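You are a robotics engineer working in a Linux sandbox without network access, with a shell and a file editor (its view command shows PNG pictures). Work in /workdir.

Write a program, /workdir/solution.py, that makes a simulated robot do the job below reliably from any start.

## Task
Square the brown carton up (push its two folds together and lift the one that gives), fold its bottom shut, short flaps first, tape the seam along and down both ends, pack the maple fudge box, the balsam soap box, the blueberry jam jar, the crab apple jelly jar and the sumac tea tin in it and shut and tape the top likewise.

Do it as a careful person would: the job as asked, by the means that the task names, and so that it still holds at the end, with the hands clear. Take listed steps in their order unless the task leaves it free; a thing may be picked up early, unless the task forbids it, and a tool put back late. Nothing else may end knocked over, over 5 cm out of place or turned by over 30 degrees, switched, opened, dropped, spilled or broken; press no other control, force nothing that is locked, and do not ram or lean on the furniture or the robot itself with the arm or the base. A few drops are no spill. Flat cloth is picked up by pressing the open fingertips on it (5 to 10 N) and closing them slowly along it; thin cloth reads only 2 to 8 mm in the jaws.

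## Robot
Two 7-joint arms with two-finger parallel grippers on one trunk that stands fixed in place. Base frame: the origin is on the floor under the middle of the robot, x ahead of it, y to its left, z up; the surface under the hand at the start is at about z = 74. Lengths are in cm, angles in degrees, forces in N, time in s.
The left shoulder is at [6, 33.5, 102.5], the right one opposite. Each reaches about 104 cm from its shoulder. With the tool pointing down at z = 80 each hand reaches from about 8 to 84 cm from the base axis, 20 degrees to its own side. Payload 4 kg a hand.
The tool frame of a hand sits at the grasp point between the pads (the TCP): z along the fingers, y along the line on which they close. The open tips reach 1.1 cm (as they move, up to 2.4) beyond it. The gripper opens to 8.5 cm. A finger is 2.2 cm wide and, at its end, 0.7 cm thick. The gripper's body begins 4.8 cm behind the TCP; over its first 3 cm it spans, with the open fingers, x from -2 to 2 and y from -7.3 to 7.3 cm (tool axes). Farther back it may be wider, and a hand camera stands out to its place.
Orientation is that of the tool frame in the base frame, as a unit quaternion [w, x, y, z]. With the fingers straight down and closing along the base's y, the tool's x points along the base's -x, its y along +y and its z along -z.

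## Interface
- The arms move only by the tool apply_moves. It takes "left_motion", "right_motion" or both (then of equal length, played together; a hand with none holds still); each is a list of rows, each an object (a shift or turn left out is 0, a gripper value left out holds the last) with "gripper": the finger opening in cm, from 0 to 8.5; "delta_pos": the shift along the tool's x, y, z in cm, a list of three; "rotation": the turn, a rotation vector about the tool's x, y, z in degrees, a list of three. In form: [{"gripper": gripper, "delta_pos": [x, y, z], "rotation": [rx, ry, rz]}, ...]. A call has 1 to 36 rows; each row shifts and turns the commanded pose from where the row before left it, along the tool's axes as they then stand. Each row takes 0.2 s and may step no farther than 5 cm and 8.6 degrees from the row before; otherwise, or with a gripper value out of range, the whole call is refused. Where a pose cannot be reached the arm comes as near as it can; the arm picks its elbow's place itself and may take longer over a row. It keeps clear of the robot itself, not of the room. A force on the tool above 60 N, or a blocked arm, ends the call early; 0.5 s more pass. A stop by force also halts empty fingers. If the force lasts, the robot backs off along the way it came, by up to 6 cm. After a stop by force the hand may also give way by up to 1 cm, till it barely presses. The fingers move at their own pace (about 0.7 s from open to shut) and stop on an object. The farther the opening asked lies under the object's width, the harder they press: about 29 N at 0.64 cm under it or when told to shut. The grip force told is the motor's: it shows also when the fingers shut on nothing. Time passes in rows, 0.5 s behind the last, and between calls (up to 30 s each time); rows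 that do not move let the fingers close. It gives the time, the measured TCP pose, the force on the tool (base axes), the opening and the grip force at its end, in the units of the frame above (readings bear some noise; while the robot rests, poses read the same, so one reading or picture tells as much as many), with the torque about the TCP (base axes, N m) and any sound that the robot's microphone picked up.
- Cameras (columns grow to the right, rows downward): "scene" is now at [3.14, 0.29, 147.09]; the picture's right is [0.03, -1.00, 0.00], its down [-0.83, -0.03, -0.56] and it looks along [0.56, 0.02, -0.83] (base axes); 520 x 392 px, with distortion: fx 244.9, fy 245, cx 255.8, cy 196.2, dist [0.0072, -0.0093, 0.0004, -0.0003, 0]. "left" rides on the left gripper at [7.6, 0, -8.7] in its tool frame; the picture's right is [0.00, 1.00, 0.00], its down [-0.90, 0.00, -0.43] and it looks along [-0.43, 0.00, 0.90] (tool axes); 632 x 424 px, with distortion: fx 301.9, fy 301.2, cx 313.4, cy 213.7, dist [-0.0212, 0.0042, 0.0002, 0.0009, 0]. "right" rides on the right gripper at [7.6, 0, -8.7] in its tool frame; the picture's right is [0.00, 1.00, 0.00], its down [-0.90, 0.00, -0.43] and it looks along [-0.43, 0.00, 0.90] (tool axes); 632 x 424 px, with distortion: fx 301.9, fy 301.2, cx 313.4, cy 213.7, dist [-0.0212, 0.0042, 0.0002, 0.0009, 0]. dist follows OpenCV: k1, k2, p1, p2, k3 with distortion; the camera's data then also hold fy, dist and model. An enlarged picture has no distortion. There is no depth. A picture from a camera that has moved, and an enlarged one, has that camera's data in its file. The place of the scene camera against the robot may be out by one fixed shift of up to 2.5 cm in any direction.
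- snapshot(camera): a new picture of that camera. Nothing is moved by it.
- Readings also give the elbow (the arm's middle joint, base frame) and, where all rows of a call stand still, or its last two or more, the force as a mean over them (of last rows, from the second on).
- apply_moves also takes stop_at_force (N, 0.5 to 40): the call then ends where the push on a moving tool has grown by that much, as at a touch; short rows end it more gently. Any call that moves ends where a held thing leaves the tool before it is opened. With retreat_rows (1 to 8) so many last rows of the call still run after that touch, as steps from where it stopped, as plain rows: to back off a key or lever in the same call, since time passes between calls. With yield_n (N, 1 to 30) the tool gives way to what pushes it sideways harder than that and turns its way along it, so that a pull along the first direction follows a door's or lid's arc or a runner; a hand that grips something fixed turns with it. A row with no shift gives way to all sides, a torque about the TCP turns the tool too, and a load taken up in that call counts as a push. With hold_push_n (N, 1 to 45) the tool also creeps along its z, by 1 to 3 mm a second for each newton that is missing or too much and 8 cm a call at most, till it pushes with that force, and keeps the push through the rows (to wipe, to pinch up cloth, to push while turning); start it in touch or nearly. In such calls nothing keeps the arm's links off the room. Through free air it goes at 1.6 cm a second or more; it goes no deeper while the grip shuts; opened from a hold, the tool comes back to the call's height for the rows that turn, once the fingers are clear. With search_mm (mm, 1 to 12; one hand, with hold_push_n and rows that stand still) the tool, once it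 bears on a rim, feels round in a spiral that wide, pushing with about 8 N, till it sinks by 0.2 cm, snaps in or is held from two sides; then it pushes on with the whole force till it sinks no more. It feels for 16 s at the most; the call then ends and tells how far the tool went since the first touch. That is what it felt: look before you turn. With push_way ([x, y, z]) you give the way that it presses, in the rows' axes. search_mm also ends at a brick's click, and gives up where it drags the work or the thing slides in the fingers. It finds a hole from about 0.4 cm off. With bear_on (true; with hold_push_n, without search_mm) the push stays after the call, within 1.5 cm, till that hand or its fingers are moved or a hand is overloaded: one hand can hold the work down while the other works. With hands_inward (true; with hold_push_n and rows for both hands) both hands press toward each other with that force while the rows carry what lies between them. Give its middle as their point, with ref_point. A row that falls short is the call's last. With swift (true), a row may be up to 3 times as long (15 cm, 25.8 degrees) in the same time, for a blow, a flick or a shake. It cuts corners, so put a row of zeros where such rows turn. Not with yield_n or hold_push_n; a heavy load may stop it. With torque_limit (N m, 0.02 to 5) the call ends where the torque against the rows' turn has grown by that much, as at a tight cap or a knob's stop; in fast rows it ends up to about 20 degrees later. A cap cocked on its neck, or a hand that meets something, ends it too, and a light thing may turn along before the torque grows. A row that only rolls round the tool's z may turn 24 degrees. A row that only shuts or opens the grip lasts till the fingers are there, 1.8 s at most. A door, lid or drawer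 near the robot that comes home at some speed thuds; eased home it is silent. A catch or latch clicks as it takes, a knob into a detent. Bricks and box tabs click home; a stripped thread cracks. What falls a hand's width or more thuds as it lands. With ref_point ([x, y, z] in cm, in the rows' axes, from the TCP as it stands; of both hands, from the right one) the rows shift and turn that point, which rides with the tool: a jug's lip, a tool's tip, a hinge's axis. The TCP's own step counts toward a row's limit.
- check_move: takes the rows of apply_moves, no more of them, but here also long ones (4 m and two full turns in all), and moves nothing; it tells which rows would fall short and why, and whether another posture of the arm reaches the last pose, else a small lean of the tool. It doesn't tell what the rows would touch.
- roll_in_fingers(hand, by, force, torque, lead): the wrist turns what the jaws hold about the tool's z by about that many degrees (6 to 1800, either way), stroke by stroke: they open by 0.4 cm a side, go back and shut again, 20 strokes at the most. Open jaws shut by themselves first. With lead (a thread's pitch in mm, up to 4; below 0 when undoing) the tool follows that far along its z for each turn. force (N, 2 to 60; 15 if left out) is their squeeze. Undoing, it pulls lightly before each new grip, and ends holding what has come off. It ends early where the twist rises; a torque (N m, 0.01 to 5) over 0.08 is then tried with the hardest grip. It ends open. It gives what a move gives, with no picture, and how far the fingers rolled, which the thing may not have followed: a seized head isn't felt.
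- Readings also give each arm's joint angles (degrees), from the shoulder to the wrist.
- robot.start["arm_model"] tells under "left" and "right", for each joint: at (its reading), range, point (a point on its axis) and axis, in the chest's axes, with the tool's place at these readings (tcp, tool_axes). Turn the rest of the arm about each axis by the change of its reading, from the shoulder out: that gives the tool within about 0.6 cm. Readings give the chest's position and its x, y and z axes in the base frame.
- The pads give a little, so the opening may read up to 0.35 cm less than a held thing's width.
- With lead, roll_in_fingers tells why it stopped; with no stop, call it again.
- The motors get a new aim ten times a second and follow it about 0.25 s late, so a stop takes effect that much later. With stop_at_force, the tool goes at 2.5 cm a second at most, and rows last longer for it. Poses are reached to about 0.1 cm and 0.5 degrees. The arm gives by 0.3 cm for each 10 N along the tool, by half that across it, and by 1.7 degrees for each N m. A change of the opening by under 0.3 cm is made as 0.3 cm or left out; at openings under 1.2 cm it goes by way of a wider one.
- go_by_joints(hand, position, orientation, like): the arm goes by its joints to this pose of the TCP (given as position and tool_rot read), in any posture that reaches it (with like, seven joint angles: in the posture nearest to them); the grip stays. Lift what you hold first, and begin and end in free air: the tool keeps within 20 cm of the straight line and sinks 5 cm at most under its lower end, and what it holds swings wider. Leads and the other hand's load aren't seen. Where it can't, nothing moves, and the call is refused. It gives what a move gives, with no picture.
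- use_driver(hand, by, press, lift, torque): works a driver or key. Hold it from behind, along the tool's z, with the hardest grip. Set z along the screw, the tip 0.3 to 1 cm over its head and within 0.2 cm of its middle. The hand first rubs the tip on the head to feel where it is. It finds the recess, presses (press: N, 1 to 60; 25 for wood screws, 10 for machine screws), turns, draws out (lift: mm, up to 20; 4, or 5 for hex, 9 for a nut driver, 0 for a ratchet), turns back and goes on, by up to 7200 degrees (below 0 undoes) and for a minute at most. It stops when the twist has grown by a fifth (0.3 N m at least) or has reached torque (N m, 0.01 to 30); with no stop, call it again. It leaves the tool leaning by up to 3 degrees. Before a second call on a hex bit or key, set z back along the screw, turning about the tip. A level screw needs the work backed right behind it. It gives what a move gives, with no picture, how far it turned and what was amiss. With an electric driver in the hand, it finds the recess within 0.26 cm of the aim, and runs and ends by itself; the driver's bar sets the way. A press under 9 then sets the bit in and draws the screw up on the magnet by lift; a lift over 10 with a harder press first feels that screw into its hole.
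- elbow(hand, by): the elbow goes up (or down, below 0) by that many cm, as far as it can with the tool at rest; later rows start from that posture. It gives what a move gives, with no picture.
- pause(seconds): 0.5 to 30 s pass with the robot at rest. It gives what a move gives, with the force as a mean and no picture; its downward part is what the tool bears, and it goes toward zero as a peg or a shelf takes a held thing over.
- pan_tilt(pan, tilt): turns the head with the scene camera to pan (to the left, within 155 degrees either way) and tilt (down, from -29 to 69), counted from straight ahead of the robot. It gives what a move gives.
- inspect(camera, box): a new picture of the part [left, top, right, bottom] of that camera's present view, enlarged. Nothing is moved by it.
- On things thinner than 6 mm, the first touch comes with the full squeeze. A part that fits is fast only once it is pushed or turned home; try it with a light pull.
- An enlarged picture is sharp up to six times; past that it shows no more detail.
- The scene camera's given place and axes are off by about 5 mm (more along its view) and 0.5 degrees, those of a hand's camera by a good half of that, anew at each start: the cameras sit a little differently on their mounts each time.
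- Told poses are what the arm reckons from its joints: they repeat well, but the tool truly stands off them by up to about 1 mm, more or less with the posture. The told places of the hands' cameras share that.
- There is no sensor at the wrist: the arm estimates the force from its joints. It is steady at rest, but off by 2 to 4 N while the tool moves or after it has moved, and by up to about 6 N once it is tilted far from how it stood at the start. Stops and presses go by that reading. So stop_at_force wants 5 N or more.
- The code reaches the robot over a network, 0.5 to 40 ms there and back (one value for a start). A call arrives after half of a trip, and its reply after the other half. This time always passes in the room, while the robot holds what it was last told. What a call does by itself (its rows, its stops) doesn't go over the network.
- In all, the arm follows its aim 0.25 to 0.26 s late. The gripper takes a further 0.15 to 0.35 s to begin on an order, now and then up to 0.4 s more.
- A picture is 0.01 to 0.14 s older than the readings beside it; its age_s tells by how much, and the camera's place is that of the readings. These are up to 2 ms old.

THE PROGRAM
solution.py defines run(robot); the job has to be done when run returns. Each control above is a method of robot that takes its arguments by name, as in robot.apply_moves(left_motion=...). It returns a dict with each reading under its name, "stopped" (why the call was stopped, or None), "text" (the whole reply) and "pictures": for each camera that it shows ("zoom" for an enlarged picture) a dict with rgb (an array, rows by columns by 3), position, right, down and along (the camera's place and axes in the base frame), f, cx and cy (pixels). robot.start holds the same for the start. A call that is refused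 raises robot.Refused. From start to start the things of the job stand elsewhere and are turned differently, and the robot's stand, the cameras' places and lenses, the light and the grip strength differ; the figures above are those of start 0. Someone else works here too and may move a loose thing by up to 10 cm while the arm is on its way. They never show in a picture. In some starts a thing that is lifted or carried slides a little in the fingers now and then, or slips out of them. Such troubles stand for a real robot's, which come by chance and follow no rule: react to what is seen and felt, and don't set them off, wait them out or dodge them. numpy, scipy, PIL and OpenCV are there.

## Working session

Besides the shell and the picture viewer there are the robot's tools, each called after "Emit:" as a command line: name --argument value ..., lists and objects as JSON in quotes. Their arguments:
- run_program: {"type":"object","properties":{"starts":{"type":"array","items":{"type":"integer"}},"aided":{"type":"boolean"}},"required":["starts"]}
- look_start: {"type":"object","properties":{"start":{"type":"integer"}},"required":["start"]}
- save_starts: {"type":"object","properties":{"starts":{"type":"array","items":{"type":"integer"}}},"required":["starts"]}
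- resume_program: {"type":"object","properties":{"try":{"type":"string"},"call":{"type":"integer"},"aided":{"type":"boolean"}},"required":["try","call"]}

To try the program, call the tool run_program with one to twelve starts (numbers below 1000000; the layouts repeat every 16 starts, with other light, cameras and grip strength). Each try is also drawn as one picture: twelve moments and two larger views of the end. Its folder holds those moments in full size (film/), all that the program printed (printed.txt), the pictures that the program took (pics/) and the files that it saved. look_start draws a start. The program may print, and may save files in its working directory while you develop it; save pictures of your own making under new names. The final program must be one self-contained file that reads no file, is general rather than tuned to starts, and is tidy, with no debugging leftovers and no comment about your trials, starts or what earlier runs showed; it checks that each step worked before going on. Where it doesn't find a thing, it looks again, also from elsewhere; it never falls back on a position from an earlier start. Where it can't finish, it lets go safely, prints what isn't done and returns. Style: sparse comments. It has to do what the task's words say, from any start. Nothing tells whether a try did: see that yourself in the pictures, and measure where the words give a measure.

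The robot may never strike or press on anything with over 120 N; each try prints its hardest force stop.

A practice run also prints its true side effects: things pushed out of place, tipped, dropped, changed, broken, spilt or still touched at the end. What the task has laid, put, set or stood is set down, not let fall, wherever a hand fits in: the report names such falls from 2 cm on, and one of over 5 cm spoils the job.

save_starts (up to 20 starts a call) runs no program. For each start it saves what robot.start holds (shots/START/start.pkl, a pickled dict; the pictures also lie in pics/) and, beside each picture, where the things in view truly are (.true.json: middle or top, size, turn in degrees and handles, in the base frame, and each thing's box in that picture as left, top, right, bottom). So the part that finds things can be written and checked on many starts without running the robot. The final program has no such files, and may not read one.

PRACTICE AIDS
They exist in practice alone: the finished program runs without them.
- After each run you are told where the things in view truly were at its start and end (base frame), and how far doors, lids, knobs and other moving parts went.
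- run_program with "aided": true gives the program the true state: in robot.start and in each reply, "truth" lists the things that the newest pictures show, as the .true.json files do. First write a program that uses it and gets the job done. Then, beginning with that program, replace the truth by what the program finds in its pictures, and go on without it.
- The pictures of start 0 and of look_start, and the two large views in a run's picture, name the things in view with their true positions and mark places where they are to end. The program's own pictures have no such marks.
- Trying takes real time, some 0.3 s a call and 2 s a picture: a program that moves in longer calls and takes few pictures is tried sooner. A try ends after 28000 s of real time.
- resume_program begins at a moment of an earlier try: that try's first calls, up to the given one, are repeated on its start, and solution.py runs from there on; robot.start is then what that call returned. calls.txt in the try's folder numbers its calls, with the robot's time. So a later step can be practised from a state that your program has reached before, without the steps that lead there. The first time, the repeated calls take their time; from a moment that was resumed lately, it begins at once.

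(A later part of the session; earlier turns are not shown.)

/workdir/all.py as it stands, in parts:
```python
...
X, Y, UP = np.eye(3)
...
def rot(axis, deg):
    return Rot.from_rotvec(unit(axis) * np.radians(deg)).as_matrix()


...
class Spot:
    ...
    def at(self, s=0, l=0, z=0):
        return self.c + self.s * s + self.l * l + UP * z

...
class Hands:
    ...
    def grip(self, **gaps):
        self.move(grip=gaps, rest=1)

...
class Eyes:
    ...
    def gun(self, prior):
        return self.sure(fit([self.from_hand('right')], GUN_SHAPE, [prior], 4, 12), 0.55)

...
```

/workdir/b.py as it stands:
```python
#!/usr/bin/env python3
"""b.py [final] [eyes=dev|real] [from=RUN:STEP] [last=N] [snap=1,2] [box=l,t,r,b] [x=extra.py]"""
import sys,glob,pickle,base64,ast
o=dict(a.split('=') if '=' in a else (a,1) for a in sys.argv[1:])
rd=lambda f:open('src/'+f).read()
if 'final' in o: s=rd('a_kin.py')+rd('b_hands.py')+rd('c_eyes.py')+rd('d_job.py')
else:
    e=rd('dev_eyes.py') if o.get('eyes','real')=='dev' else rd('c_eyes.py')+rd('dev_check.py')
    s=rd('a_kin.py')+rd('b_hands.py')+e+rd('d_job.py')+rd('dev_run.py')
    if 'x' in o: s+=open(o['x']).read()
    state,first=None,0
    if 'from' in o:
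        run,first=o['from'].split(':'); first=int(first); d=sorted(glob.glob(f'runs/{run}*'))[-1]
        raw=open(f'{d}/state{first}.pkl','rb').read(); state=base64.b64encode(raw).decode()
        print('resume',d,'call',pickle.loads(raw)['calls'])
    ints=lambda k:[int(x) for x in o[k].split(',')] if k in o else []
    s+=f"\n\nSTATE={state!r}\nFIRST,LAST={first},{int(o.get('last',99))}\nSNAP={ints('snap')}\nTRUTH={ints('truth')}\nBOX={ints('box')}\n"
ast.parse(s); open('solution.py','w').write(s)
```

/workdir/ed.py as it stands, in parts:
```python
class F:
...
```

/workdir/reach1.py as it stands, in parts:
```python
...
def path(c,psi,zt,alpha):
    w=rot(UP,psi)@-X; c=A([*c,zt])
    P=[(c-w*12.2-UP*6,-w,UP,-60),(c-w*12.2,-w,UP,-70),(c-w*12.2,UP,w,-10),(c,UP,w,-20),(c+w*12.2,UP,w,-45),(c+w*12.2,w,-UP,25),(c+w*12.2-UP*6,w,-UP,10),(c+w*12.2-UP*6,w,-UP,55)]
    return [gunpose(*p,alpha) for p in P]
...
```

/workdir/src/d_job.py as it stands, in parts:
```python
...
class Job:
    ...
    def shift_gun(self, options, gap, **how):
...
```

```bash
cd /workdir && cat src/c_eyes.py
```

```text
def prism(outline, low, high):
    return A([[x, y, z] for x, y in outline for z in (low, high)])


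def oblong(half_s, half_l, s=0.0):
    return [(s + a * half_s, b * half_l) for a in (-1, 1) for b in (-1, 1)]


def circle(radius, centre=(0, 0)):
    return [(centre[0] + radius * cosd(a), centre[1] + radius * sind(a)) for a in range(0, 360, 12)]


def over(value, level, width):
    return np.clip((value - level) / width + 0.5, 0, 1)


# A shape is its tint, the corners of its convex parts of that tint, and further outlines that show as edges.
def good_shape(name, on_card=False):
    length, width, height = GOODS[name]
    tint = ('cream', 'green', 'purple', 'red', 'other')[list(GOODS).index(name)]
    if 'jar' in name:
        return tint, [prism(circle(2.1), height - 1.3, height)], []
    if 'tin' in name and on_card:
        return 'grey', [prism(circle(2.2), height, height)], []
    base = circle(width / 2) if length == width else oblong(length / 2, width / 2)
    body, top = prism(base, 0, height), prism(base, height, height)
    return (tint, [top], [body]) if tint == 'cream' else (tint, [body], [top])


def lying_shape(name):
    """A round good on its side, with its lid toward s."""
    _, width, height = GOODS[name]
    lid, body = prism(circle(width / 2), height - 1.1, height), prism(circle(width / 2), 0, height - 1.1)
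    parts = body, lid
    if 'jar' in name:
        parts = prism(circle(2.1), height - 1.1, height), prism(circle(2.3), 0.3, height - 1.9)
    tinted, shiny = ((corners - UP * height / 2) @ rot(Y, -90) + UP * width / 2 for corners in parts)
    return good_shape(name)[0], [tinted], [shiny]


def carton_shape(half_s, half_l, low, high, shear, lying):
    """Folded card springs back, so the carton is never quite square."""
    skew = np.outer(UP, Y) if lying else np.outer(Y, X)
    corners = prism(oblong(half_s - 0.23, half_l - 0.15), low, high)
    return 'card', [corners + corners @ skew * sind(shear)], []


FLAT_SHAPE = 'card', [A([[s, l, z] for s in (-13.5, 13.5) for l, z in (
    (20.2, 0), (20.2, 0.75), (3.5, 1.4), (-3.5, 0), (-20.2, 0.65), (-20.2, 1.4))])], []
GUN_HANDLE, GUN_ROLL = prism(oblong(6.35, 1.05), -1.2, 1.2), prism(circle(5.35, GUN_HUB), -2.4, 2.4)
GUN_SHAPE = 'red', [GUN_HANDLE, prism(circle(3.55, GUN_HUB), 2.4, 2.4)], []
# The gun at rest, by how far it has tipped about its handle.
GUN_RESTS = {tipped: ('gun', [part @ (rot(Y, -pitch) @ rot(X, tipped)).T + UP * rise
                              for part in (GUN_HANDLE, GUN_ROLL)], [])
             for tipped, pitch, rise in ((0, 0, 0), (90, 7, -1), (-90, 21, 0.5), (180, 0, 0))}
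LEAFLET_SHAPE = 'other', [A([[s, l, z] for l in (-21, 21) for s, z in ((0, 0), (13.9, 26.3))])], []


class View:
    """A picture with its camera; colours are taken relative to the grey of the table."""

    def __init__(self, picture, shift=0.0, turn=0.0):
        self.position = rot(UP, turn) @ picture['position'] + shift
        self.axes = rot(UP, turn) @ np.column_stack([picture['right'], picture['down'], picture['along']])
        self.focal = A([picture['f'], picture.get('fy', picture['f'])])
        self.centre = A([picture['cx'], picture['cy']])
        self.dist = picture.get('dist', np.zeros(5))
        logs = np.log(cv2.GaussianBlur(picture['rgb'].astype(np.float32), (0, 0), 0.8) + 8)
        self.size = A(logs.shape[1::-1])
        table = self.project(A([[[x, y, TABLE] for x in range(35, 67)] for y in range(-75, 37)]))
        pixels = self.sample(logs, table)[self.shows(table)]
        pale = pixels[(np.ptp(pixels, axis=1) < 0.32) & (np.abs(pixels.mean(axis=1) - 4.85) < 0.7)]
        grey = pale[pale[:, 0] - pale[:, 2] < 0.18]
        self.tone = logs - (np.median(grey, axis=0) if len(grey) > 50 else np.float32(5))
        r, g, b = self.tone.transpose(2, 0, 1)
        bright, warm, green = (r + g + b) / 3, r - b, g - (r + b) / 2
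        lit, unlike_card = over(logs.max(axis=2), 3.9, 0.3), over(r - g - 2.5 * (g - b), 0, 0.2)
        self.tints = {'card': lit * over(warm, 0.3, 0.3) * over(green, -0.15, 0.1),
                      'red': lit * over(-green, 0.1, 0.12) * over(warm, 0.17, 0.14) * unlike_card,
                      'purple': lit * over(-green, 0.14, 0.16) * over(-warm - 0.3 * green, -0.05, 0.1),
                      'green': lit * over(green, 0.08, 0.1) * over(g - r, 0.02, 0.06),
                      'cream': over(bright + warm, 0.22, 0.2) * over(-np.hypot(warm, 2 * green), -0.4, 0.1),
                      'grey': over(-warm, -0.25, 0.2) * over(bright, -0.8, 0.3),
                      'other': np.maximum(over(np.hypot(warm, 2 * green), 0.14, 0.14), over(bright, 0.17, 0.15)),
                      'table': (np.hypot(warm, 2 * green) < 0.12) * over(-np.abs(bright), -0.3, 0.1)}
        self.tints['gun'] = np.maximum(self.tints['red'], self.tints['card'])

    def project(self, p):
        d = (p - self.position) @ self.axes
        x, y = np.moveaxis(d[..., :2] / np.maximum(d[..., 2:], 1), -1, 0)
        k1, k2, p1, p2, _ = self.dist
        rr = np.minimum(x * x + y * y, 3)
        k = 1 + rr * (k1 + rr * k2)
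        bent = x * k + 2 * p1 * x * y + p2 * (rr + 2 * x * x), y * k + 2 * p2 * x * y + p1 * (rr + 2 * y * y)
        return (np.stack(bent, axis=-1) * self.focal + self.centre).astype(np.float32)

    def shows(self, pixels):
        return np.all((pixels > 2) & (pixels < self.size - 3), axis=-1)

    def sample(self, image, pixels):
        return cv2.remap(image, pixels.astype(np.float32), None, cv2.INTER_LINEAR, borderMode=cv2.BORDER_REPLICATE)

    def outline(self, corners, spot, count):
        """Points on the outline of a convex part as seen from here, and its outward normals in the picture."""
        pixels = self.project(spot.c + corners @ rot(UP, spot.yaw).T)
        ring = cv2.convexHull(pixels, returnPoints=False)[:, 0]
        sides = pixels[np.roll(ring, -1)] - pixels[ring]
        ends = np.r_[0, np.cumsum(norm(sides))]
        marks = (np.arange(count) + 0.5) / count * ends[-1]
        side = np.searchsorted(ends, marks) - 1
        part = (marks - ends[side]) / norm(sides)[side]
        points = corners[ring[side]] + (corners[np.roll(ring, -1)[side]] - corners[ring[side]]) * part[:, None]
        return points, unit(sides[side])[:, ::-1] * [1, -1]

    def match(self, shape, spot, shifts, turn, blur):
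        """How well the shape's outline parts its tint from the rest, for the spot turned and shifted; up to 1."""
        tint, parts, edges = shape
        spot = Spot(spot.c, spot.yaw + turn)
        apart = max(1.6, blur * self.focal[0] / norm(spot.c - self.position))
        score = 0
        for i, corners in enumerate(parts + edges):
            points, normals = self.outline(corners, spot, 120 if tint == 'card' else 48)
            pixels = self.project(spot.c + points @ rot(UP, spot.yaw).T + shifts[:, None])
            inner, outer = pixels - normals * apart, pixels + normals * apart
            step = norm(self.sample(self.tone, inner) - self.sample(self.tone, outer))
            step = step / (step + 0.25)
            if i < len(parts):
                inner, outer = self.sample(self.tints[tint], inner), self.sample(self.tints[tint], outer)
                step = 0.7 * (inner - outer) + 0.5 * step * np.maximum(inner, 0.3)
            score = score + (step * self.shows(pixels)).mean(axis=-1) * (1 if i < len(parts) else 0.5)
        return score / (len(parts) + 0.5 * len(edges))


def fit(views, shape, seeds, reach, swing, allowed=None, depth=0.0):
    """The spot within reach and swing of a seed where the shape matches best, and its score.

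    With depth, the shape may also move that far along the line of sight.
    """
    size = max(np.ptp(np.vstack(shape[1]), axis=0)[:2]) / 2
    first = min(max(1.0, size / 8), max(reach, 0.5) / 2)

    def search(spot, step, n, turns, deep):
        ray = unit(spot.c - views[0].position)
        grid = np.arange(-n, n + 1) * step
        shifts = A([[x, y, 0] for x in grid for y in grid])[:, None] + np.outer(np.unique([-deep, 0, deep]), ray)
        shifts = shifts.reshape(-1, 3)
        scores = A([sum(view.match(shape, spot, shifts, turn, 0.75 * step) for view in views) for turn in turns])
        if allowed:
            scores = scores - 9 * ~allowed(spot.c + shifts)
        i, k = np.unravel_index(np.argmax(scores), scores.shape)
        return scores[i, k], Spot(spot.c + shifts[k], spot.yaw + turns[i])

    turn = min(swing, np.degrees(1.2 * first / size))
    turns = np.arange(-np.ceil(swing / turn), np.ceil(swing / turn) + 1) * turn if swing else [0]
    coarse = sorted((search(seed, first, int(np.ceil(reach / first)), turns, 0) for seed in seeds), key=lambda f: -f[0])
    fine = []
    for _, spot in coarse[:5]:
        for scale in 0.65 ** np.arange(1, 10):
            turns = np.unique(np.arange(-2, 3) * turn * scale)
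            score, spot = search(spot, first * scale, 2, turns, depth * scale)
        fine.append((spot, score))
    return max(fine, key=lambda f: f[1])


def fit_lying(view, shape, seeds, reach, allowed):
    """The outline leaves in doubt which end is which; the glints on the glass or the metal lid tell."""
    _, (tinted,), (shiny,) = shape
    band = (shiny[::2] + shiny[1::2]) / 2
    band = band[None, band[:, 2] > 3.2]

    def glints(spot):
        return view.sample(view.tone, view.project(spot.c + band @ rot(UP, spot.yaw).T)).mean(axis=-1).std()

    first, _ = fit([view], shape, seeds, reach, 180, allowed)
    ways = first, Spot(first.at(2 * tinted[:, 0].mean()), first.yaw + 180)
    return max((fit([view], shape, [way], 0.8, 15, allowed) for way in ways), key=lambda f: f[1] + glints(f[0]))


def tiles(xs, ys, z=TABLE, yaw=0):
    return [Spot([x, y, z], yaw) for x in xs for y in ys]


GUN_PLACES = tiles(range(16, 81, 10), range(-84, 0, 10), GUN_LEVEL)


def border(views, inward, nearest, farthest, span):
    """The table's border that faces against the yaw inward, as a spot on it whose s points onto the table."""
    depths = np.arange(nearest - 3, farthest + 3, 0.5)
    found = []
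    for turn in range(-6, 7):
        line = Spot([0, 0, TABLE], inward + turn)
        grid = line.c + depths[:, None, None] * line.s + np.arange(*span)[:, None] * line.l
        table = np.max([view.sample(view.tints['table'].astype(np.float32), pixels) * view.shows(pixels)
                        for view in views for pixels in [view.project(grid)]], axis=0).mean(axis=1)
        rise = np.convolve(table, [1, 2, 2, 2, 0, -2, -2, -2, -1], 'valid')
        found.append((rise.max(), Spot(line.at(depths[rise.argmax() + 4]), line.yaw)))
    return max(found, key=lambda f: f[0])[1]


class Eyes:
    """Finds things by their shapes. What it cannot find, it gives as None."""

    def __init__(self, robot, hands):
        self.robot, self.hands = robot, hands
        self.shift = {camera: np.zeros(3) for camera in HANDS + ('scene',)}
        self.turn, self.pan = 0.0, None

    def face(self, pan):
        if pan != self.pan:
            self.pan = pan
            self.robot.pan_tilt(pan=pan, tilt=57)
            self.wide()

    def seek(self, look, what):
        """Looks again with the head turned where the first look fails."""
        for pan in (-5, 12, -22):
            self.face(pan)
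            found = look()
            if found:
                break
        self.face(-5)
        if not found:
            raise Miss(what + ' is not to be seen')
        return found

    def from_hand(self, hand):
        return View(self.robot.snapshot(camera=hand)['pictures'][hand], self.hands.pose(hand)[1] @ self.shift[hand])

    def wide(self):
        self.picture = self.robot.snapshot(camera='scene')['pictures']['scene']
        return View(self.picture, self.shift['scene'], self.turn)

    def close_up(self, spot, half_s, half_l, top):
        view = View(self.picture, self.shift['scene'], self.turn)
        corners = at_height(spot.c, 0) + prism(oblong(half_s, half_l), TABLE, top) @ rot(UP, spot.yaw).T
        pixels = view.project(corners)
        low = np.clip(pixels.min(axis=0), 0, view.size - 60)
        high = np.clip(pixels.max(axis=0), low + 60, view.size)
        reply = self.robot.inspect(camera='scene', box=[int(v) for v in (*low, *high)])
        return View(reply['pictures']['zoom'], self.shift['scene'], self.turn)

    @staticmethod
    def sure(found, least=0.35):
        return found[0] if found[1] > least else None

    def flat_from_above(self, depth=0.0):
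        spot, _ = fit([self.wide()], FLAT_SHAPE, tiles(range(30, 71, 12), range(-40, 9, 12)), 6, 35)
        return self.sure(fit([self.close_up(spot, 18, 25, TABLE)], FLAT_SHAPE, [spot], 1.5, 2, depth=depth))

    def measure_hand_camera(self, hand, flat):
        """Rolling the hand by half a turn reverses what its camera is off by. Gives the carton's true place."""
        hands = self.hands
        side = flat.l * SIDE[hand]
        options = []
        for lean in (5, 20, 35):
            z = -UP * cosd(lean) - side * sind(lean)
            for way in (1, -1):
                for end in (1, -1):
                    R = tool(z, end * flat.s)
                    poses = [(flat.c + S @ [3, 0, -29], S) for a in range(0, 181, 20) for S in [R @ rot(UP, way * a)]]
                    room = min(map(hands.room_at, poses))
                    options.append((hands.cost(hand, poses) + lean / 20 + max(0, 3 - room), poses))
        poses = min(options, key=lambda option: option[0])[1]
        hands.travel(hand, poses, gap=8.5)
        self.shift[hand] = np.zeros(3)
        rows, seen = [], []
        for i in range(2):
            if i:
                hands.go(**{hand: poses[1:]}, turn=8.5)
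            seen.append(self.sure(fit([self.from_hand(hand)], FLAT_SHAPE, [flat], 4, 4, depth=0.8), 0.3))
            rows.append(np.column_stack([X, Y, -hands.pose(hand)[1]]))
        hands.park(hand)
        if None in seen:
            return None
        x, y, *shift = np.linalg.lstsq(np.vstack(rows), np.hstack([s.c - UP * TABLE for s in seen]), rcond=None)[0]
        self.shift[hand] = A(shift)
        return Spot([x, y, TABLE], (seen[0].yaw + seen[1].yaw) / 2)

    def measure_cameras(self):
        """All the cameras sit a little off their told places. The flat carton shows by how much."""
        self.shift['scene'], self.turn = np.zeros(3), 0.0
        before = self.flat_from_above(2.2)
        if not before:
            return None
        left, right = (self.measure_hand_camera(h, Spot(at_height(before.c, TABLE), before.yaw)) for h in HANDS)
        after = self.flat_from_above(2.2)
        if not (left and right and after and after.near(before, 0.5, 1) and left.near(right, 0.7, 2)):
            return None
        flat, seen = left.toward(right, 0.5), before.toward(after, 0.5)
        self.turn = flat.yaw - seen.yaw
        self.shift['scene'] = flat.c - rot(UP, self.turn) @ seen.c
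        return flat

    def leaflet(self):
        return self.sure(fit([self.wide()], LEAFLET_SHAPE, tiles(range(58, 95, 12), range(-40, 21, 12)), 6, 25), 0.3)

    def borders(self, things):
        views = [self.wide(), self.from_hand('left')]
        x, y = A([spot.c[:2] for spot in things]).T
        return border(views, 0, 10, x.min(), (-40, 35)), border(views, -90, -75, -y.max(), (20, 70))

    def goods(self, names):
        """What the head does not see, the left hand looks for from above."""
        found = dict.fromkeys(names)
        for place in (None, (40, 25), (55, 5), (35, 0)):
            missing = sorted((name for name in names if not found[name]), key=lambda name: 'tin' in name)
            if missing and place:
                self.hands.travel('left', [(A([*place, 106.0]), leaning(-X, 0))], gap=8.5)
            if missing:
                view = self.from_hand('left') if place else self.close_up(Spot([46, 15, TABLE], 0), 32, 32, TABLE + 6)
            for name in missing:
                found[name] = self.find_good(view, name, tiles(range(20, 78, 10), range(-12, 50, 10)), 5, found)
        if not all(found.values()):
            raise Trouble('the %s is not to be seen' % next(name for name in names if not found[name]))
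        return found

    def find_good(self, view, name, seeds, reach, others, least=0.54):
        def allowed(p):
            gaps = [norm((p - spot.c)[:, :2]) - 4.5 for other, spot in others.items() if spot and other != name]
            return np.min(gaps + [self.hands.from_blocks(p)], axis=0) > 0

        found = fit([view], good_shape(name), seeds, reach, 90 * ('box' in name), allowed)
        if 'box' not in name and found[1] < 0.75:
            spot, score = fit_lying(view, lying_shape(name), seeds, reach, allowed)
            if score > max(found[1] + 0.05, 0.47):
                return Spot(spot.c, spot.yaw, 90)
        return self.sure(found, least)

    def good(self, name, goods):
        prior = goods[name]
        seeds = [Spot(prior.at(s, l), prior.yaw) for s in (-8, 0, 8) for l in (-8, 0, 8)]
        found = self.find_good(self.from_hand('left'), name, seeds, 4, goods, 0.47)
        period = 360 if prior.tipped or found and found.tipped else 180
        return found and Spot(found.c, prior.yaw + wrap(found.yaw - prior.yaw, period), found.tipped)

    def in_carton(self, name, box, others):
        def allowed(p):
            gaps = [from_good(p, other, spot) - 1.5 for other, spot in others.items()]
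            return np.min(gaps + [-1.5 - outside(p, box, LONG / 2, WIDE / 2)], axis=0) > 0

        seeds = [Spot(at_height(box.at(s, l), TABLE + 0.5), box.yaw) for s in (-7, 0, 7) for l in (-3.5, 3.5)]
        view = self.from_hand('left')
        return self.sure(fit([view], good_shape(name, True), seeds, 3.5, 90 * ('box' in name), allowed))

    def flat(self, prior):
        views = [self.from_hand(hand) for hand in HANDS]
        return self.sure(fit(views, FLAT_SHAPE, [prior], 3, 5), 0.6)

    def gun_from_above(self):
        return self.sure(fit([self.wide(), self.from_hand('right')], GUN_SHAPE, GUN_PLACES, 5, 180), 0.6)

    def over_gun(self, p, aside):
        """The right hand's view of a place, aslant where that is far off."""
        above = np.clip(p - X * 6, [34, -60, 102], [54, -32, 102]) + Y * aside
        self.hands.travel('right', [(above, leaning(X, np.interp(p[0], [60, 75], [-20, -38])))], gap=8.5)
        return self.from_hand('right')

    def gun_as_it_lies(self, prior):
        """A gun that was let go may lie anywhere and any way up, so the right hand looks at it from two sides."""
        def at_rest(views, handle):
            seeds = handle, Spot(handle.c, handle.yaw + 180)
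            fits = {tipped: fit(views, shape, seeds, 4, 10) for tipped, shape in GUN_RESTS.items()}
            tipped, (spot, score) = max(fits.items(), key=lambda item: item[1][1])
            return Spot(spot.c, spot.yaw, tipped), score

        for place in [prior] + tiles((62, 35), (-32, -60)):
            view = self.over_gun(place.at(5), 0)
            handle = self.sure(fit([view], ('red', [GUN_HANDLE], []), GUN_PLACES, 5, 90), 0.4)
            if handle:
                spot, _ = at_rest([view], handle)
                spot = self.sure(at_rest([self.over_gun(spot.at(5), aside) for aside in (-8, 8)], spot), 0.7)
                if spot:
                    return spot
        return None

    def propped_handle(self):
        """The handle of a gun that leans on something: the bar in space that is red in several views."""
        def red(p):
            return sum(view.shows(pixels) * (view.sample(view.tints['red'], pixels) - 0.3)
                       for view in views for pixels in [view.project(p)])

        views = [self.over_gun(A([x, -32, 0]), aside) for x in (42, 58, 74) for aside in (-12, 8)]
        room = np.mgrid[15:88, -85:10, 1:30].reshape(3, 73, -1).T + UP * TABLE
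        middles, bars = room[red(room) > 1], [(None, 0)]
        bar = np.linspace(GUN_HANDLE * [0.1, 0.5, 0.5], GUN_HANDLE * [0.9, 0.5, 0.5], 4).reshape(-1, 3)
        for pitch in range(0, 81, 10) if len(middles) else ():
            for yaw in range(0, 360, 10):
                score = red(middles[:, None] + bar @ (rot(UP, yaw) @ rot(Y, pitch)).T).mean(axis=1)
                bars.append((Spot(middles[score.argmax()], yaw, pitch), score.max()))
        return self.sure(max(bars, key=lambda found: found[1]), 0.8)

    def gun(self, prior):
        return self.sure(fit([self.from_hand('right')], GUN_SHAPE, [prior], 4, 12), 0.55)

    def carton(self, prior, half_s, half_l, top, lying=False):
        """The best match near the prior, and its score."""
        shapes = [carton_shape(half_s, half_l, TABLE - prior.c[2], top - prior.c[2], shear, lying)
                  for shear in range(-6, 7, 2)]
        spot, _ = fit([self.close_up(prior, half_s + 13, half_l + 13, top)], shapes[3], [prior], 12, 35)
        view = self.close_up(spot, half_s + 4, half_l + 4, top)
        spot, score = max((fit([view], shape, [spot], 1.5, 3, depth=1.5) for shape in shapes), key=lambda f: f[1])
        ray = spot.c - view.position
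        return Spot(spot.c + ray * (prior.c[2] - spot.c[2]) / ray[2], spot.yaw), score

    def taped(self, box):
        """The head sees the seam and the near wall, the right hand the far wall."""
        def shows(view, line):
            tones = view.sample(view.tone, view.project(A([line + box.l * l for l in (-4.2, -1, 1, 4.2)])))
            steps = np.diff(tones, axis=0)[::2]
            return np.mean(norm(steps - 0.8 * steps.mean(axis=-1, keepdims=True)).min(axis=0) > 0.1) > 0.8

        far, near = (A([box.at(end * HALF_LONG, 0, -down) for down in np.linspace(1, 4.5, 12)]) for end in (1, -1))
        seam = A([box.at(s, 0, CARD / 2) for s in range(-11, 12)])
        peek = box.at(HALF_LONG + 3, 0, 3.5), leaning(box.s, 0)
        view = self.close_up(box, HALF_LONG + 2, HALF_WIDE + 2, box.c[2])
        self.hands.travel('right', [shifted(peek, UP * 5), peek], gap=8.5)
        self.hands.go(right=peek)
        whole = shows(self.from_hand('right'), far) and shows(view, seam) and shows(view, near)
        self.hands.back_off('right')
        return whole

    def gun_in_hand(self):
        """The hub's shift in the gun's axes and its turn about the closing line, from the dark ring round it."""
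        view, (p, R) = self.from_hand('right'), self.hands.pose('right')
        axes = R @ leaning(X, 0).T
        view.position, view.axes = (view.position - p) @ axes + GUN_GRASP - GUN_HUB, axes.T @ view.axes
        ring = A([[cosd(a), sind(a), 0] for a in range(0, 360, 4)])

        def pixels(slip, points):
            return view.project(slip[:3] + points @ rot(Y, slip[3]).T)

        def red_inside(slip):
            inner, outer = (pixels(slip, ring[None] * radius) for radius in (3.35, 3.85))
            red = view.tints['red']
            return np.mean((view.sample(red, inner) - view.sample(red, outer)) * view.shows(outer))

        slip = max((A([x, 0, z, turn]) for x in np.arange(-1.5, 3.5, 0.25) for z in np.arange(-3.5, 2, 0.25)
                    for turn in (-10, 5, 20)), key=red_inside)
        dark = cv2.morphologyEx(view.tone.max(axis=2), cv2.MORPH_BLACKHAT, np.ones((19, 19), np.uint8))
        for span in (0.5, 0.3, 0.15):
            across = pixels(slip, ring[:, None] * np.linspace(3.6 - span, 3.6 + span, 61)[:, None])
            depth = view.sample(dark, across) * view.shows(across).all(axis=1)[:, None]
            seen = depth.max(axis=1) > 0.3
            if seen.sum() < 20:
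                return None
            weight = np.maximum(depth - 0.6 * depth.max(axis=1, keepdims=True), 0)[seen, :, None]
            marks, points = (across[seen] * weight).sum(axis=1) / weight.sum(axis=1), ring[seen] * 3.6
            normals = unit(pixels(slip, points @ rot(UP, 1)) - pixels(slip, points))[:, ::-1] * [1, -1]

            def misses(slip):
                return np.r_[((pixels(slip, points) - marks) * normals).sum(axis=1), slip[1]]

            def slopes(slip):
                return A([(misses(slip + d) - misses(slip)) / d.max() for d in np.diag([0.02, 0.02, 0.02, 0.3])]).T

            slip = least_squares(misses, slip, slopes, loss='soft_l1', x_scale=[1, 1, 1, 10]).x
        return slip * [1, 0, 1, 1] if np.median(np.abs(misses(slip))) < 1 else None
```

```bash
cd /workdir && cat runs/083_start110/printed.txt | cut -c1-160 | tail -20; sed -n 1,110p src/a_kin.py
```

```text
7 z104.8 angle 44 side 1.5 r 15.3 tilt 135 Fz -3 grip 42 T -0.78
8 z103.9 angle 88 side 0.6 r 15.1 tilt 90 Fz 17 grip 42 T 0.17
9 z104.0 angle 87 side 0.7 r 15.1 tilt 90 Fz 15 grip 42 T -0.88
10 z103.7 angle 88 side 0.2 r 15.0 tilt 90 Fz 23 grip 41 T -0.71
11 z101.7 angle 88 side -2.4 r 14.7 tilt 90 Fz 17 grip 42 T -0.38
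12 z99.2 angle 87 side -4.8 r 14.7 tilt 90 Fz 12 grip 42 T -0.22
13 z95.9 angle 86 side -7.3 r 14.9 tilt 90 Fz 9 grip 42 T -0.11
done; calls 128 cpu 1
"""Squares up a flat carton, shuts and tapes its bottom, packs five goods, shuts and tapes its top."""
import itertools
import re
from collections import namedtuple

import cv2
import numpy as np
from scipy.optimize import least_squares
from scipy.spatial.transform import Rotation as Rot

A = np.array
X, Y, UP = np.eye(3)
HANDS = ('left', 'right')
SIDE = {'left': 1, 'right': -1}

TABLE = 74.0
# The carton: inside length and width, the height from flap hinge to flap hinge, the flaps and the card.
LONG, WIDE, TALL, FLAP, CARD = 24.0, 17.0, 10.2, 8.4, 0.33
HALF_LONG, HALF_WIDE = LONG / 2 + CARD, WIDE / 2 + CARD
ON_FLAPS, ON_BOTTOM = TABLE + FLAP + TALL + 0.1, TABLE + TALL + CARD / 2
# Length, width and height of the goods, in the order of packing.
GOODS = {'maple fudge box': (8.5, 5.0, 3.5), 'balsam soap box': (7.5, 4.8, 2.8), 'blueberry jam jar': (4.8, 4.8, 6.0),
         'crab apple jelly jar': (4.8, 4.8, 6.0), 'sumac tea tin': (5.1, 5.1, 6.2)}
# The tape gun, from the middle of its handle, x toward its nose and z up as it lies.
GUN_LEVEL = TABLE + 2.8
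GUN_GRASP, GUN_HUB, GUN_ROLLER = A([4.6, 0, 0]), A([12.29, 2.62, 2.4]), A([22.94, -3.38, 0])
# How far the tape goes down the end walls.
TAIL = 6.3


class Trouble(Exception):
    pass


class Miss(Trouble):
    """A trouble that has spoilt nothing, so that the step can be begun again."""


def sind(a):
    return np.sin(np.radians(a))


def cosd(a):
    return np.cos(np.radians(a))


def norm(v):
    return np.linalg.norm(v, axis=-1)


def unit(v):
    v = A(v, float)
    return v / norm(v)[..., None]


def wrap(a, period=360):
    return (a + period / 2) % period - period / 2


def rot(axis, deg):
    return Rot.from_rotvec(unit(axis) * np.radians(deg)).as_matrix()


def rotvec(R):
    return Rot.from_matrix(R).as_rotvec()


def frame(yaw):
    return A([cosd(yaw), sind(yaw), 0]), A([-sind(yaw), cosd(yaw), 0])


class Spot:
    """Where a thing stands: its middle c, its yaw, its level axes s (ahead) and l (left), and how far it has tipped."""

    def __init__(self, c, yaw, tipped=0):
        self.c, self.yaw, self.tipped = A(c, float), float(yaw), tipped
        self.s, self.l = frame(yaw)

    def at(self, s=0, l=0, z=0):
        return self.c + self.s * s + self.l * l + UP * z

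    def local(self, p):
        return (A(p) - self.c) @ rot(UP, self.yaw)

    def toward(self, other, t):
        return Spot(self.c + (other.c - self.c) * t, self.yaw + (other.yaw - self.yaw) * t)

    def near(self, other, cm, degrees):
        return norm((self.c - other.c)[:2]) < cm and abs(self.yaw - other.yaw) < degrees


def at_height(p, z):
    return A([p[0], p[1], z])


def outside(p, spot, half_s, half_l):
    """The level distance of points from a rectangle, below zero inside it."""
    out = np.abs(spot.local(p)[..., :2]) - [half_s, half_l]
    return norm(np.maximum(out, 0)) + np.minimum(out.max(axis=-1), 0)


def from_good(p, name, spot):
    length, width, _ = GOODS[name]
    if length == width:
        return norm(spot.local(p)[..., :2]) - width / 2
    return outside(p, spot, length / 2, width / 2)


def tool(z, x):
    """Tool axes with the fingers along z and the camera's side toward x."""
```

```bash
cd /workdir && cat > /tmp/e.py <<'EOF'
import sys; sys.path.insert(0,'/workdir')
from ed import F
f=F('d_job.py')
f("goal.at(4, 0, reach - 0.5)","goal.at(4, 0, reach + 0.8)")
f("""rot(Y, -30 * t)
        for a in range(90, -1, -10):""","""rot(Y, -35 * t)
        yield hanging + goal.s * 12, rot(UP, gun.yaw + turn) @ rot(Y, 35)
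        for a in range(70, -1, -10):""")
f("rot(Y, a / 3)","rot(Y, a / 2)")
f("def shift_gun(self, options, gap, **how):","def shift_gun(self, options, gap):")
f("laden=True, **how)\n            hands.grip(right=gap)","laden=True, stop_at_force=20)\n            hands.grip(right=gap)")
f("self.shift_gun(options, 6, stop_at_force=15)","self.shift_gun(options, 6)")
EOF
python3 /tmp/e.py; cat ed.py; cat x_res.py; cat x_drop2.py; cat t_home.py; sed -n 186,204p runs/082_start110/calls.txt | cut -c1-140
```

```text
class F:
    def __init__(s,f): s.f='src/'+f if '/' not in f else f; s.s=open(s.f).read()
    def __call__(s,a,b,n=1):
        assert s.s.count(a)==n,(s.s.count(a),a)
        s.s=s.s.replace(a,b); open(s.f,'w').write(s.s)
    def cut(s,a,b,new):
        i=s.s.index(a); j=s.s.index(b,i) if b else len(s.s); s.s=s.s[:i]+new+s.s[j:]; open(s.f,'w').write(s.s)


def recover(job):
    hands = job.hands
    hands.settle(*HANDS)
    if ZERO:
        job.eyes.shift = {k: np.zeros(3) for k in job.eyes.shift}
    job.gun_home = job.gun
    log('HOME', job.gun.c.round(1), round(job.gun.yaw))
    seen = job.eyes.gun_as_it_lies

    def lies(prior):
        g = seen(prior)
        log('LIES', g.c.round(1), round(g.yaw), g.tipped)
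        print('lies', g.c.round(1), round(g.yaw), g.tipped)
        hands.robot.snapshot(camera='scene')
        return g
    job.eyes.gun_as_it_lies = lies
    try:
        job.tidy_gun()
    finally:
        del job.eyes.gun_as_it_lies


ZERO = False
_steps = Job.steps
Job.steps = lambda self: [('recover', lambda: recover(self))] * 11


def drops(job):
    hands, box = job.hands, job.box
    rnd = np.random.default_rng(int(job.flat.c[0] * 100) + SEED)
    job.gun_home = None
    top, s = box.at(z=CARD / 2), box.s
    for k in ('gun_as_it_lies', 'propped_handle'):
        def wrapped(*a, f=getattr(job.eyes, k), k=k):
            g = f(*a); T = TT.get('red tape gun', {})
            log('SEEN', CALLS[0], k, g and (g.c.round(1), round(g.yaw), g.tipped), 'true', T.get('centre'), T.get('yaw'), T.get('tilt'))
            return g
        setattr(job.eyes, k, wrapped)
    try:
        if AFTER:
            hands.settle(*HANDS); job.gun_home = job.gun; CALLS[0] = AFTER
            job.tidy_gun()
        for n, kind in enumerate(KINDS):
            try:
                t = rnd.uniform(0, 1)
                job.take_gun()
                if kind == 'lean':
                    p = at_height(top - box.l * (16 + 5 * t) - s * rnd.uniform(-4, 6), TABLE + 1.3)
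                    axes = rot(s, -18 - 10 * t) @ np.column_stack([-UP, s, np.cross(UP, -s)]) @ rot(UP, 15)
                    pose = job.gun_pose(p + UP * 1.2 - axes @ GUN_ROLLER, axes)
                    job.carry_gun([shifted(pose, UP * 16), pose], 3, 8)
                elif kind == 'near':
                    job.carry_gun([between(job.beside, job.roller_at(top - s * (HALF_LONG + 3) + UP * 5, -s, -UP, 45), 0.45 * t)], 3, 8)
                elif kind == 'far':
                    job.carry_gun([between(job.beside, job.on_far(box, -1.4, -2, -88, job.cant(box)), t)], 3, 8)
                else:
                    job.carry_gun([between(job.beside, job.gun_back[0], t)], 3, 8)
            except Miss as miss:
                kind = 'slip'
            hands.grip(right=8)
            job.gun_back = None
            at = CALLS[0]
            log('DROP', n, kind, 'call', at)
            print('drop', n, kind, '%.2f' % t, 'call', at)
            job.tidy_gun()
    finally:
        del job.eyes.gun_as_it_lies, job.eyes.propped_handle


SEED, AFTER = 1, 190
KINDS = 'near back near far near far'.split()
_steps = Job.steps
Job.steps = lambda self: _steps(self)[:6] + [('drops', lambda: drops(self))]
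import mock,sys
from mock import *
r=Mock(int(sys.argv[1])); j=r.job=MJ(r); j.moved=[]; H=j.hands; j.survey()
j.box=Spot(at_height(j.work.c,ON_FLAPS),j.work.yaw); j.block(j.box,HALF_LONG,HALF_WIDE,ON_FLAPS+.3)
j.gun_home=j.gun
class Done(Exception): pass
def sg(options,gap,**k):
    o=Job.best(j,options); raise Done(('ok' if gap>7 else 'handle')+' %.1f'%H.cost('right',o['right']))
def dr(*a): raise Done('drag %.1f'%H.cost('right',[shifted(a[1],UP*12),a[1],shifted(a[1],a[3])]))
H.drag=dr
if len(sys.argv)<2:
    j.gun=Spot([75,-25.1,GUN_LEVEL],181,-90)
    try: j.bring_gun_home()
    except Trouble as t: print(t)
else:
    j.shift_gun=sg; rnd=np.random.default_rng(int(sys.argv[1])); n=0; res={}
    while n<45:
        yaw=rnd.uniform(-180,180); hub=at_height(j.box.at(rnd.uniform(-12,16),rnd.uniform(-24,-11)),GUN_LEVEL); t=int(rnd.choice([0,180,90,-90]))
        g=Spot(hub-12*frame(yaw)[0],yaw,t)
        if H.from_blocks(A([g.at(s) for s in (-6,0,6,18,23)])).min()<1.5 or H.from_blocks(hub)<3: continue
        n+=1; j.gun=g
        try: j.bring_gun_home()
        except (Done,Trouble) as d:
            k=str(d).split()[0]; res[k]=res.get(k,0)+1
            if 'reach' in str(d) or 'drag' in str(d): print(j.box.local(g.c)[:2].round(),round(wrap(yaw-j.box.yaw)),t,d)
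    print(res)
186 462.9 s apply_moves
187 463.9 s apply_moves
188 465.5 s apply_moves
189 466.4 s apply_moves
190 470.2 s apply_moves
191 471.3 s apply_moves
192 472.3 s apply_moves
193 472.3 s snapshot
194 475.6 s apply_moves
195 475.6 s snapshot
196 479.4 s go_by_joints
197 479.4 s snapshot
198 484.6 s go_by_joints
199 487.8 s go_by_joints
200 491.6 s go_by_joints
201 494.9 s go_by_joints
202 503.4 s apply_moves
203 505.7 s apply_moves
204 513.5 s apply_moves
```

```bash
cd /workdir; (for k in 14 9 3; do timeout 500 python3 t_home.py $k 2>&1 | tail -4 & done; wait); ./b.py eyes=real from=069_start110:6 last=6 x=x_drop2.py
```

```text
[ 24. -10.] -151 180 drag 0.6
[  7. -12.] -168 -90 drag 0.2
[19. -9.] -146 0 drag 0.3
{'handle': 9, 'ok': 30, 'drag': 6}
[24. -9.] -162 180 drag 0.6
[ 16. -11.] -128 0 drag 0.3
[ 17. -10.] -149 0 drag 0.3
{'handle': 13, 'ok': 22, 'drag': 10}
[ 15. -11.] -107 180 drag 0.3
[15. -9.] -128 180 drag 0.3
[-16.  -8.] -66 0 drag 0.2
{'drag': 6, 'ok': 26, 'handle': 13}
resume runs/069_start110 call 112
```

Emit:
resume_program --try "082_start110" --call 190 --aided true

```text
start 110: the program ran to its end; ended at 1064 s after 247 calls; force stops 0; side effects: none; picture: runs/084_start110/film.png
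truly, at the start (base frame, cm): brown carton middle [42.3, -2.1, 74.2], turned -94.0 degrees; maple fudge box middle [54.7, 30.8, 75.7], turned 92.0 degrees; brown carton inside top [37.8, -1.8, 82.8], turned -94.0 degrees; balsam soap box middle [52.6, 20.2, 75.4], turned -37.0 degrees; blueberry jam jar middle [20.7, 7.7, 77.0], turned -47.0 degrees; crab apple jelly jar middle [27.8, 32.1, 77.0], turned -4.0 degrees; sumac tea tin middle [43.9, 32.8, 77.1], turned -143.0 degrees; brown carton back top flap middle [50.4, -19.8, 75.2], turned to 0.0 degrees (shut 90.0, open 0.0); brown carton front top flap middle [51.6, -2.8, 74.2], turned to 0.0 degrees (shut 90.0, open 0.0); brown carton left top flap middle [51.5, 0.7, 74.9], turned to 0.0 degrees (shut 90.0, open 0.0); brown carton back wall middle [41.0, -19.1, 75.2], turned to 178.0 degrees (shut 90.0, open 0.0); carton leaflet middle [72.2, -25.8, 87.3], turned -105.0 degrees; brown carton left wall middle [42.6, 1.4, 74.9], turned to 2.0 degrees (shut 90.0, open 0.0); brown carton back bottom flap middle [31.7, -18.4, 75.2], turned to 0.0 degrees (shut 90.0, open 0.0); brown carton front bottom flap middle [32.9, -1.4, 74.2], turned to 0.0 degrees (shut 90.0, open 0.0); brown carton left bottom flap middle [33.6, 2.1, 74.9], turned to 0.0 degrees (shut 90.0, open 0.0)
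truly, at the end (base frame, cm): brown carton middle [37.8, 3.1, 87.6], turned -151.0 degrees; maple fudge box middle [54.7, 30.8, 75.7], turned 92.0 degrees; brown carton inside top [42.0, -4.5, 92.1], turned -151.0 degrees; balsam soap box middle [52.6, 20.2, 75.4], turned -37.0 degrees; blueberry jam jar middle [20.7, 7.7, 77.0], turned -47.0 degrees; crab apple jelly jar middle [27.8, 32.1, 77.0], turned -4.0 degrees; sumac tea tin middle [43.9, 32.8, 77.1], turned -143.0 degrees; brown carton back bottom flap middle [44.0, -9.4, 95.3], turned to 53.3 degrees (shut 90.0, open 0.0); brown carton right wall middle [31.1, -10.6, 87.6], turned to 87.7 degrees (shut 90.0, open 0.0); brown carton back wall middle [45.7, -12.4, 87.6], turned to 92.3 degrees (shut 90.0, open 0.0); brown carton right bottom flap middle [34.9, -8.6, 92.4], turned to 88.9 degrees (shut 90.0, open 0.0); brown carton right top flap middle [31.1, -10.5, 78.7], turned to -0.0 degrees (shut 90.0, open 0.0); brown carton back top flap middle [45.6, -12.3, 78.3], turned to 1.2 degrees (shut 90.0, open 0.0); red tape gun middle [56.8, -14.8, 78.9], turned -145.0 degrees
truly, parts that move: brown carton back top flap turns from 90 (shut) to 0 (open) degrees: 0 at the start, 0 to 1.7 on the way, 1.2 at the end; brown carton front top flap turns from 90 (shut) to 0 (open) degrees: 0 at the start, 0 to 0.8 on the way, 0.8 at the end; brown carton left top flap turns from 90 (shut) to 0 (open) degrees: 0 at the start, 0 to 0 on the way, 0 at the end; brown carton back wall turns from 90 (shut) to 0 (open) degrees: 178 at the start, 92.3 to 178 on the way, 92.3 at the end; brown carton left wall turns from 90 (shut) to 0 (open) degrees: 2 at the start, 2 to 87.7 on the way, 87.7 at the end; brown carton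 back bottom flap turns from 90 (shut) to 0 (open) degrees: 0 at the start, 0 to 90.3 on the way, 53.3 at the end; brown carton front bottom flap turns from 90 (shut) to 0 (open) degrees: 0 at the start, 0 to 90.3 on the way, 53.3 at the end; brown carton left bottom flap turns from 90 (shut) to 0 (open) degrees: 0 at the start, 0 to 90 on the way, 88.9 at the end
drop 0 near 0.41 call 223
drop 1 back 0.30 call 268
drop 2 near 0.72 call 321
Stopped in step 6 drops : the tape gun is not back in its place line 2134 call 427
```

```bash
cd /workdir && grep -n "SEEN\|DROP" runs/084_start110/log.txt | cut -c1-200; cat lg; tail -5 runs/084_start110/calls.txt
```

```text
7:SEEN 197 gun_as_it_lies (array([ 32.3, -27.5,  76.8]), -50, 180) true None None None
21:SEEN 212 gun_as_it_lies (array([ 31.1, -53.6,  76.8]), 13, 0) true [39.3, -50.1, 76.9] 12.0 0
33:DROP 0 near call 223
40:SEEN 232 gun_as_it_lies (array([ 54. , -13.8,  76.8]), -111, -90) true [48.8, -17.8, 110.2] 16.0 91
52:SEEN 245 gun_as_it_lies (array([ 40.4, -71.3,  76.8]), 63, 0) true [43.0, -62.8, 76.9] 63.0 0
63:SEEN 257 gun_as_it_lies (array([ 31.2, -53.5,  76.8]), 13, 0) true [39.4, -50.0, 76.9] 12.0 0
75:DROP 1 back call 268
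82:SEEN 277 gun_as_it_lies (array([56.7, -7.8, 76.8]), 217, 0) true [49.0, -29.7, 103.8] -44.0 77
96:SEEN 292 gun_as_it_lies (array([ 53.8, -19.2,  76.8]), 216, 0) true [47.9, -25.7, 76.9] -144.0 0
113:SEEN 310 gun_as_it_lies (array([ 30.6, -53.6,  76.8]), 12, 0) true [38.9, -50.2, 76.9] 11.0 0
125:DROP 2 near call 321
132:SEEN 330 gun_as_it_lies (array([64.1, -9.9, 76.8]), 214, -90) true [44.5, -17.4, 110.5] 18.0 92
146:SEEN 345 gun_as_it_lies (array([64. , -9.9, 76.8]), 214, -90) true [56.9, -14.7, 78.9] -145.0 90
158:SEEN 358 gun_as_it_lies (array([ 64. , -10. ,  76.8]), 214, -90) true [56.9, -14.7, 78.9] -145.0 90
170:SEEN 371 gun_as_it_lies (array([ 64. , -10. ,  76.8]), 214, -90) true [56.9, -14.7, 78.9] -145.0 90
182:SEEN 384 gun_as_it_lies (array([ 64.1, -10. ,  76.8]), 214, -90) true [56.9, -14.7, 78.9] -145.0 90
194:SEEN 397 gun_as_it_lies (array([ 64.1, -10. ,  76.8]), 214, -90) true [56.9, -14.7, 78.9] -145.0 90
206:SEEN 410 gun_as_it_lies (array([ 64. , -10. ,  76.8]), 214, -90) true [56.9, -14.7, 78.9] -145.0 90
218:SEEN 423 gun_as_it_lies (array([ 64. , -10. ,  76.8]), 214, -90) true [56.8, -14.7, 78.9] -145.0 90
#!/bin/bash
# lg RUN_START from to [width]
awk -v a=$2 -v b=$3 '{n=($1=="EYE")?$2:$1} n+0>=a && n+0<=b' runs/$1*/log.txt | sed 's/, /,/g; s/ appl / /; s/the commanded pose is now.*//; s/the held thing left the tool/LEFT/' | cut -c1-${4:-130}
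433 1056.2 s go_by_joints
434 1059.0 s go_by_joints
435 1061.7 s go_by_joints
436 1063.9 s apply_moves
437 1063.9 s snapshot
```

View /workdir/runs/084_start110/film.png

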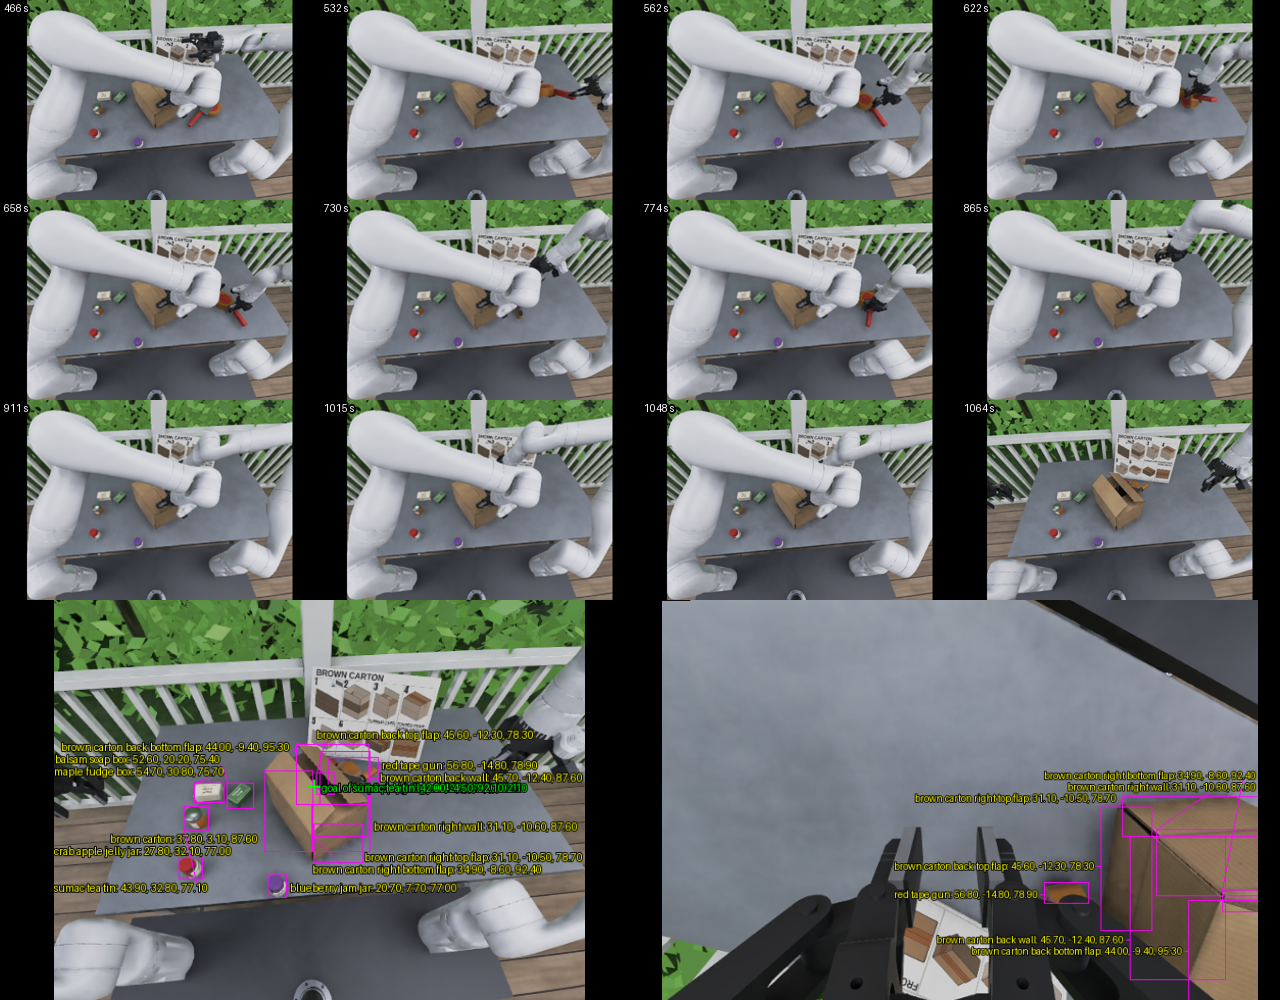

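```bash
cd /workdir; ./lg 084 326 346 190; cat rp.py | head -40; ls runs/084_start110/pics | tail -40 | tr '\n' ' '
```

```text
327 t834 over_gun:869 r[54.0,-39.9,101.9] F[0,-1,1] g8.5/0   
329 t836 over_gun:869 r[53.9,-24.0,102.0] F[-1,-2,0] g8.5/0   
EYE 330 gun_as_it_lies tipped -90 [64.1,-9.9] 214 err [-29.42,5.68,-0.0] 16.2 score 0.57
331 t840 drag:350 r[53.9,-24.0,102.0] F[-1,-2,1] g0.0/34   
332 t844 drag:350 go_b r[56.0,-2.0,108.9] F[1,-2,-1] g0.0/34   q[-30,28,-63,103,-18,19,-40] 
333 t847 drag:350 go_b r[64.8,-6.8,110.4] F[0,-1,0] g0.0/34   q[-32,34,-70,107,-64,-13,-45] 
334 t850 drag:350 go_b r[53.0,-17.3,94.4] F[2,-1,1] g0.0/33   q[-35,42,-78,111,-118,-46,-40] 
335 t854 drag:351 r[53.0,-17.3,87.2] F[0,-1,4] g0.0/34 stopped in row 5 (right hand): the force on the tool changed by as much as was asked; the commanded pose now lies on the row's line,as 
336 t856 drag:355 r[53.0,-17.4,91.2] F[0,-2,0] g0.0/34   
337 t857 withdraw:371 r[53.0,-17.4,91.2] F[0,-2,1] g2.5/0   
338 t859 withdraw:375 r[51.6,-18.3,103.2] F[-1,-2,0] g2.5/0   
339 t860 over_gun:869 r[51.6,-18.2,103.2] F[-1,-2,0] g8.5/0   
340 t865 over_gun:869 r[53.9,-31.9,102.0] F[-2,0,1] g8.5/0   
342 t868 over_gun:869 r[53.9,-39.9,102.0] F[-1,2,0] g8.5/0   
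344 t869 over_gun:869 r[54.0,-23.9,102.1] F[1,-1,1] g8.5/0   
EYE 345 gun_as_it_lies tipped -90 [64.0,-9.9] 214 err [0.3,1.86,-0.0] -0.7 score 0.55
346 t872 drag:350 r[53.9,-23.9,102.1] F[0,-1,0] g0.0/31   
"""replay helpers: pic(run, name) -> View"""
import json,glob
src=''.join(open('src/'+f).read() for f in ('a_kin.py','b_hands.py','c_eyes.py','d_job.py'))
exec(compile(src,'all.py','exec'))
np.set_printoptions(precision=2,suppress=True,linewidth=150)
def raw(run,name):
    d=json.load(open(f'runs/{run}/pics/{name}.json')); d['rgb']=cv2.imread(f'runs/{run}/pics/{name}.png')[...,::-1]; return d
def pic(run,name): return View(raw(run,name))
406_right.json 406_right.png 408_right.json 408_right.png 410_right.json 410_right.png 420_right.json 420_right.png 422_right.json 422_right.png 424_right.json 424_right.png 433_right.json 433_right.png 435_right.json 435_right.png 437_right.json 437_right.png 447_right.json 447_right.png 449_right.json 449_right.png 451_right.json 451_right.png 460_right.json 460_right.png 462_right.json 462_right.png 464_right.json 464_right.png 474_right.json 474_right.png 476_right.json 476_right.png 478_right.json 478_right.png 483_scene.json 483_scene.png 492_scene.json 492_scene.png 
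```

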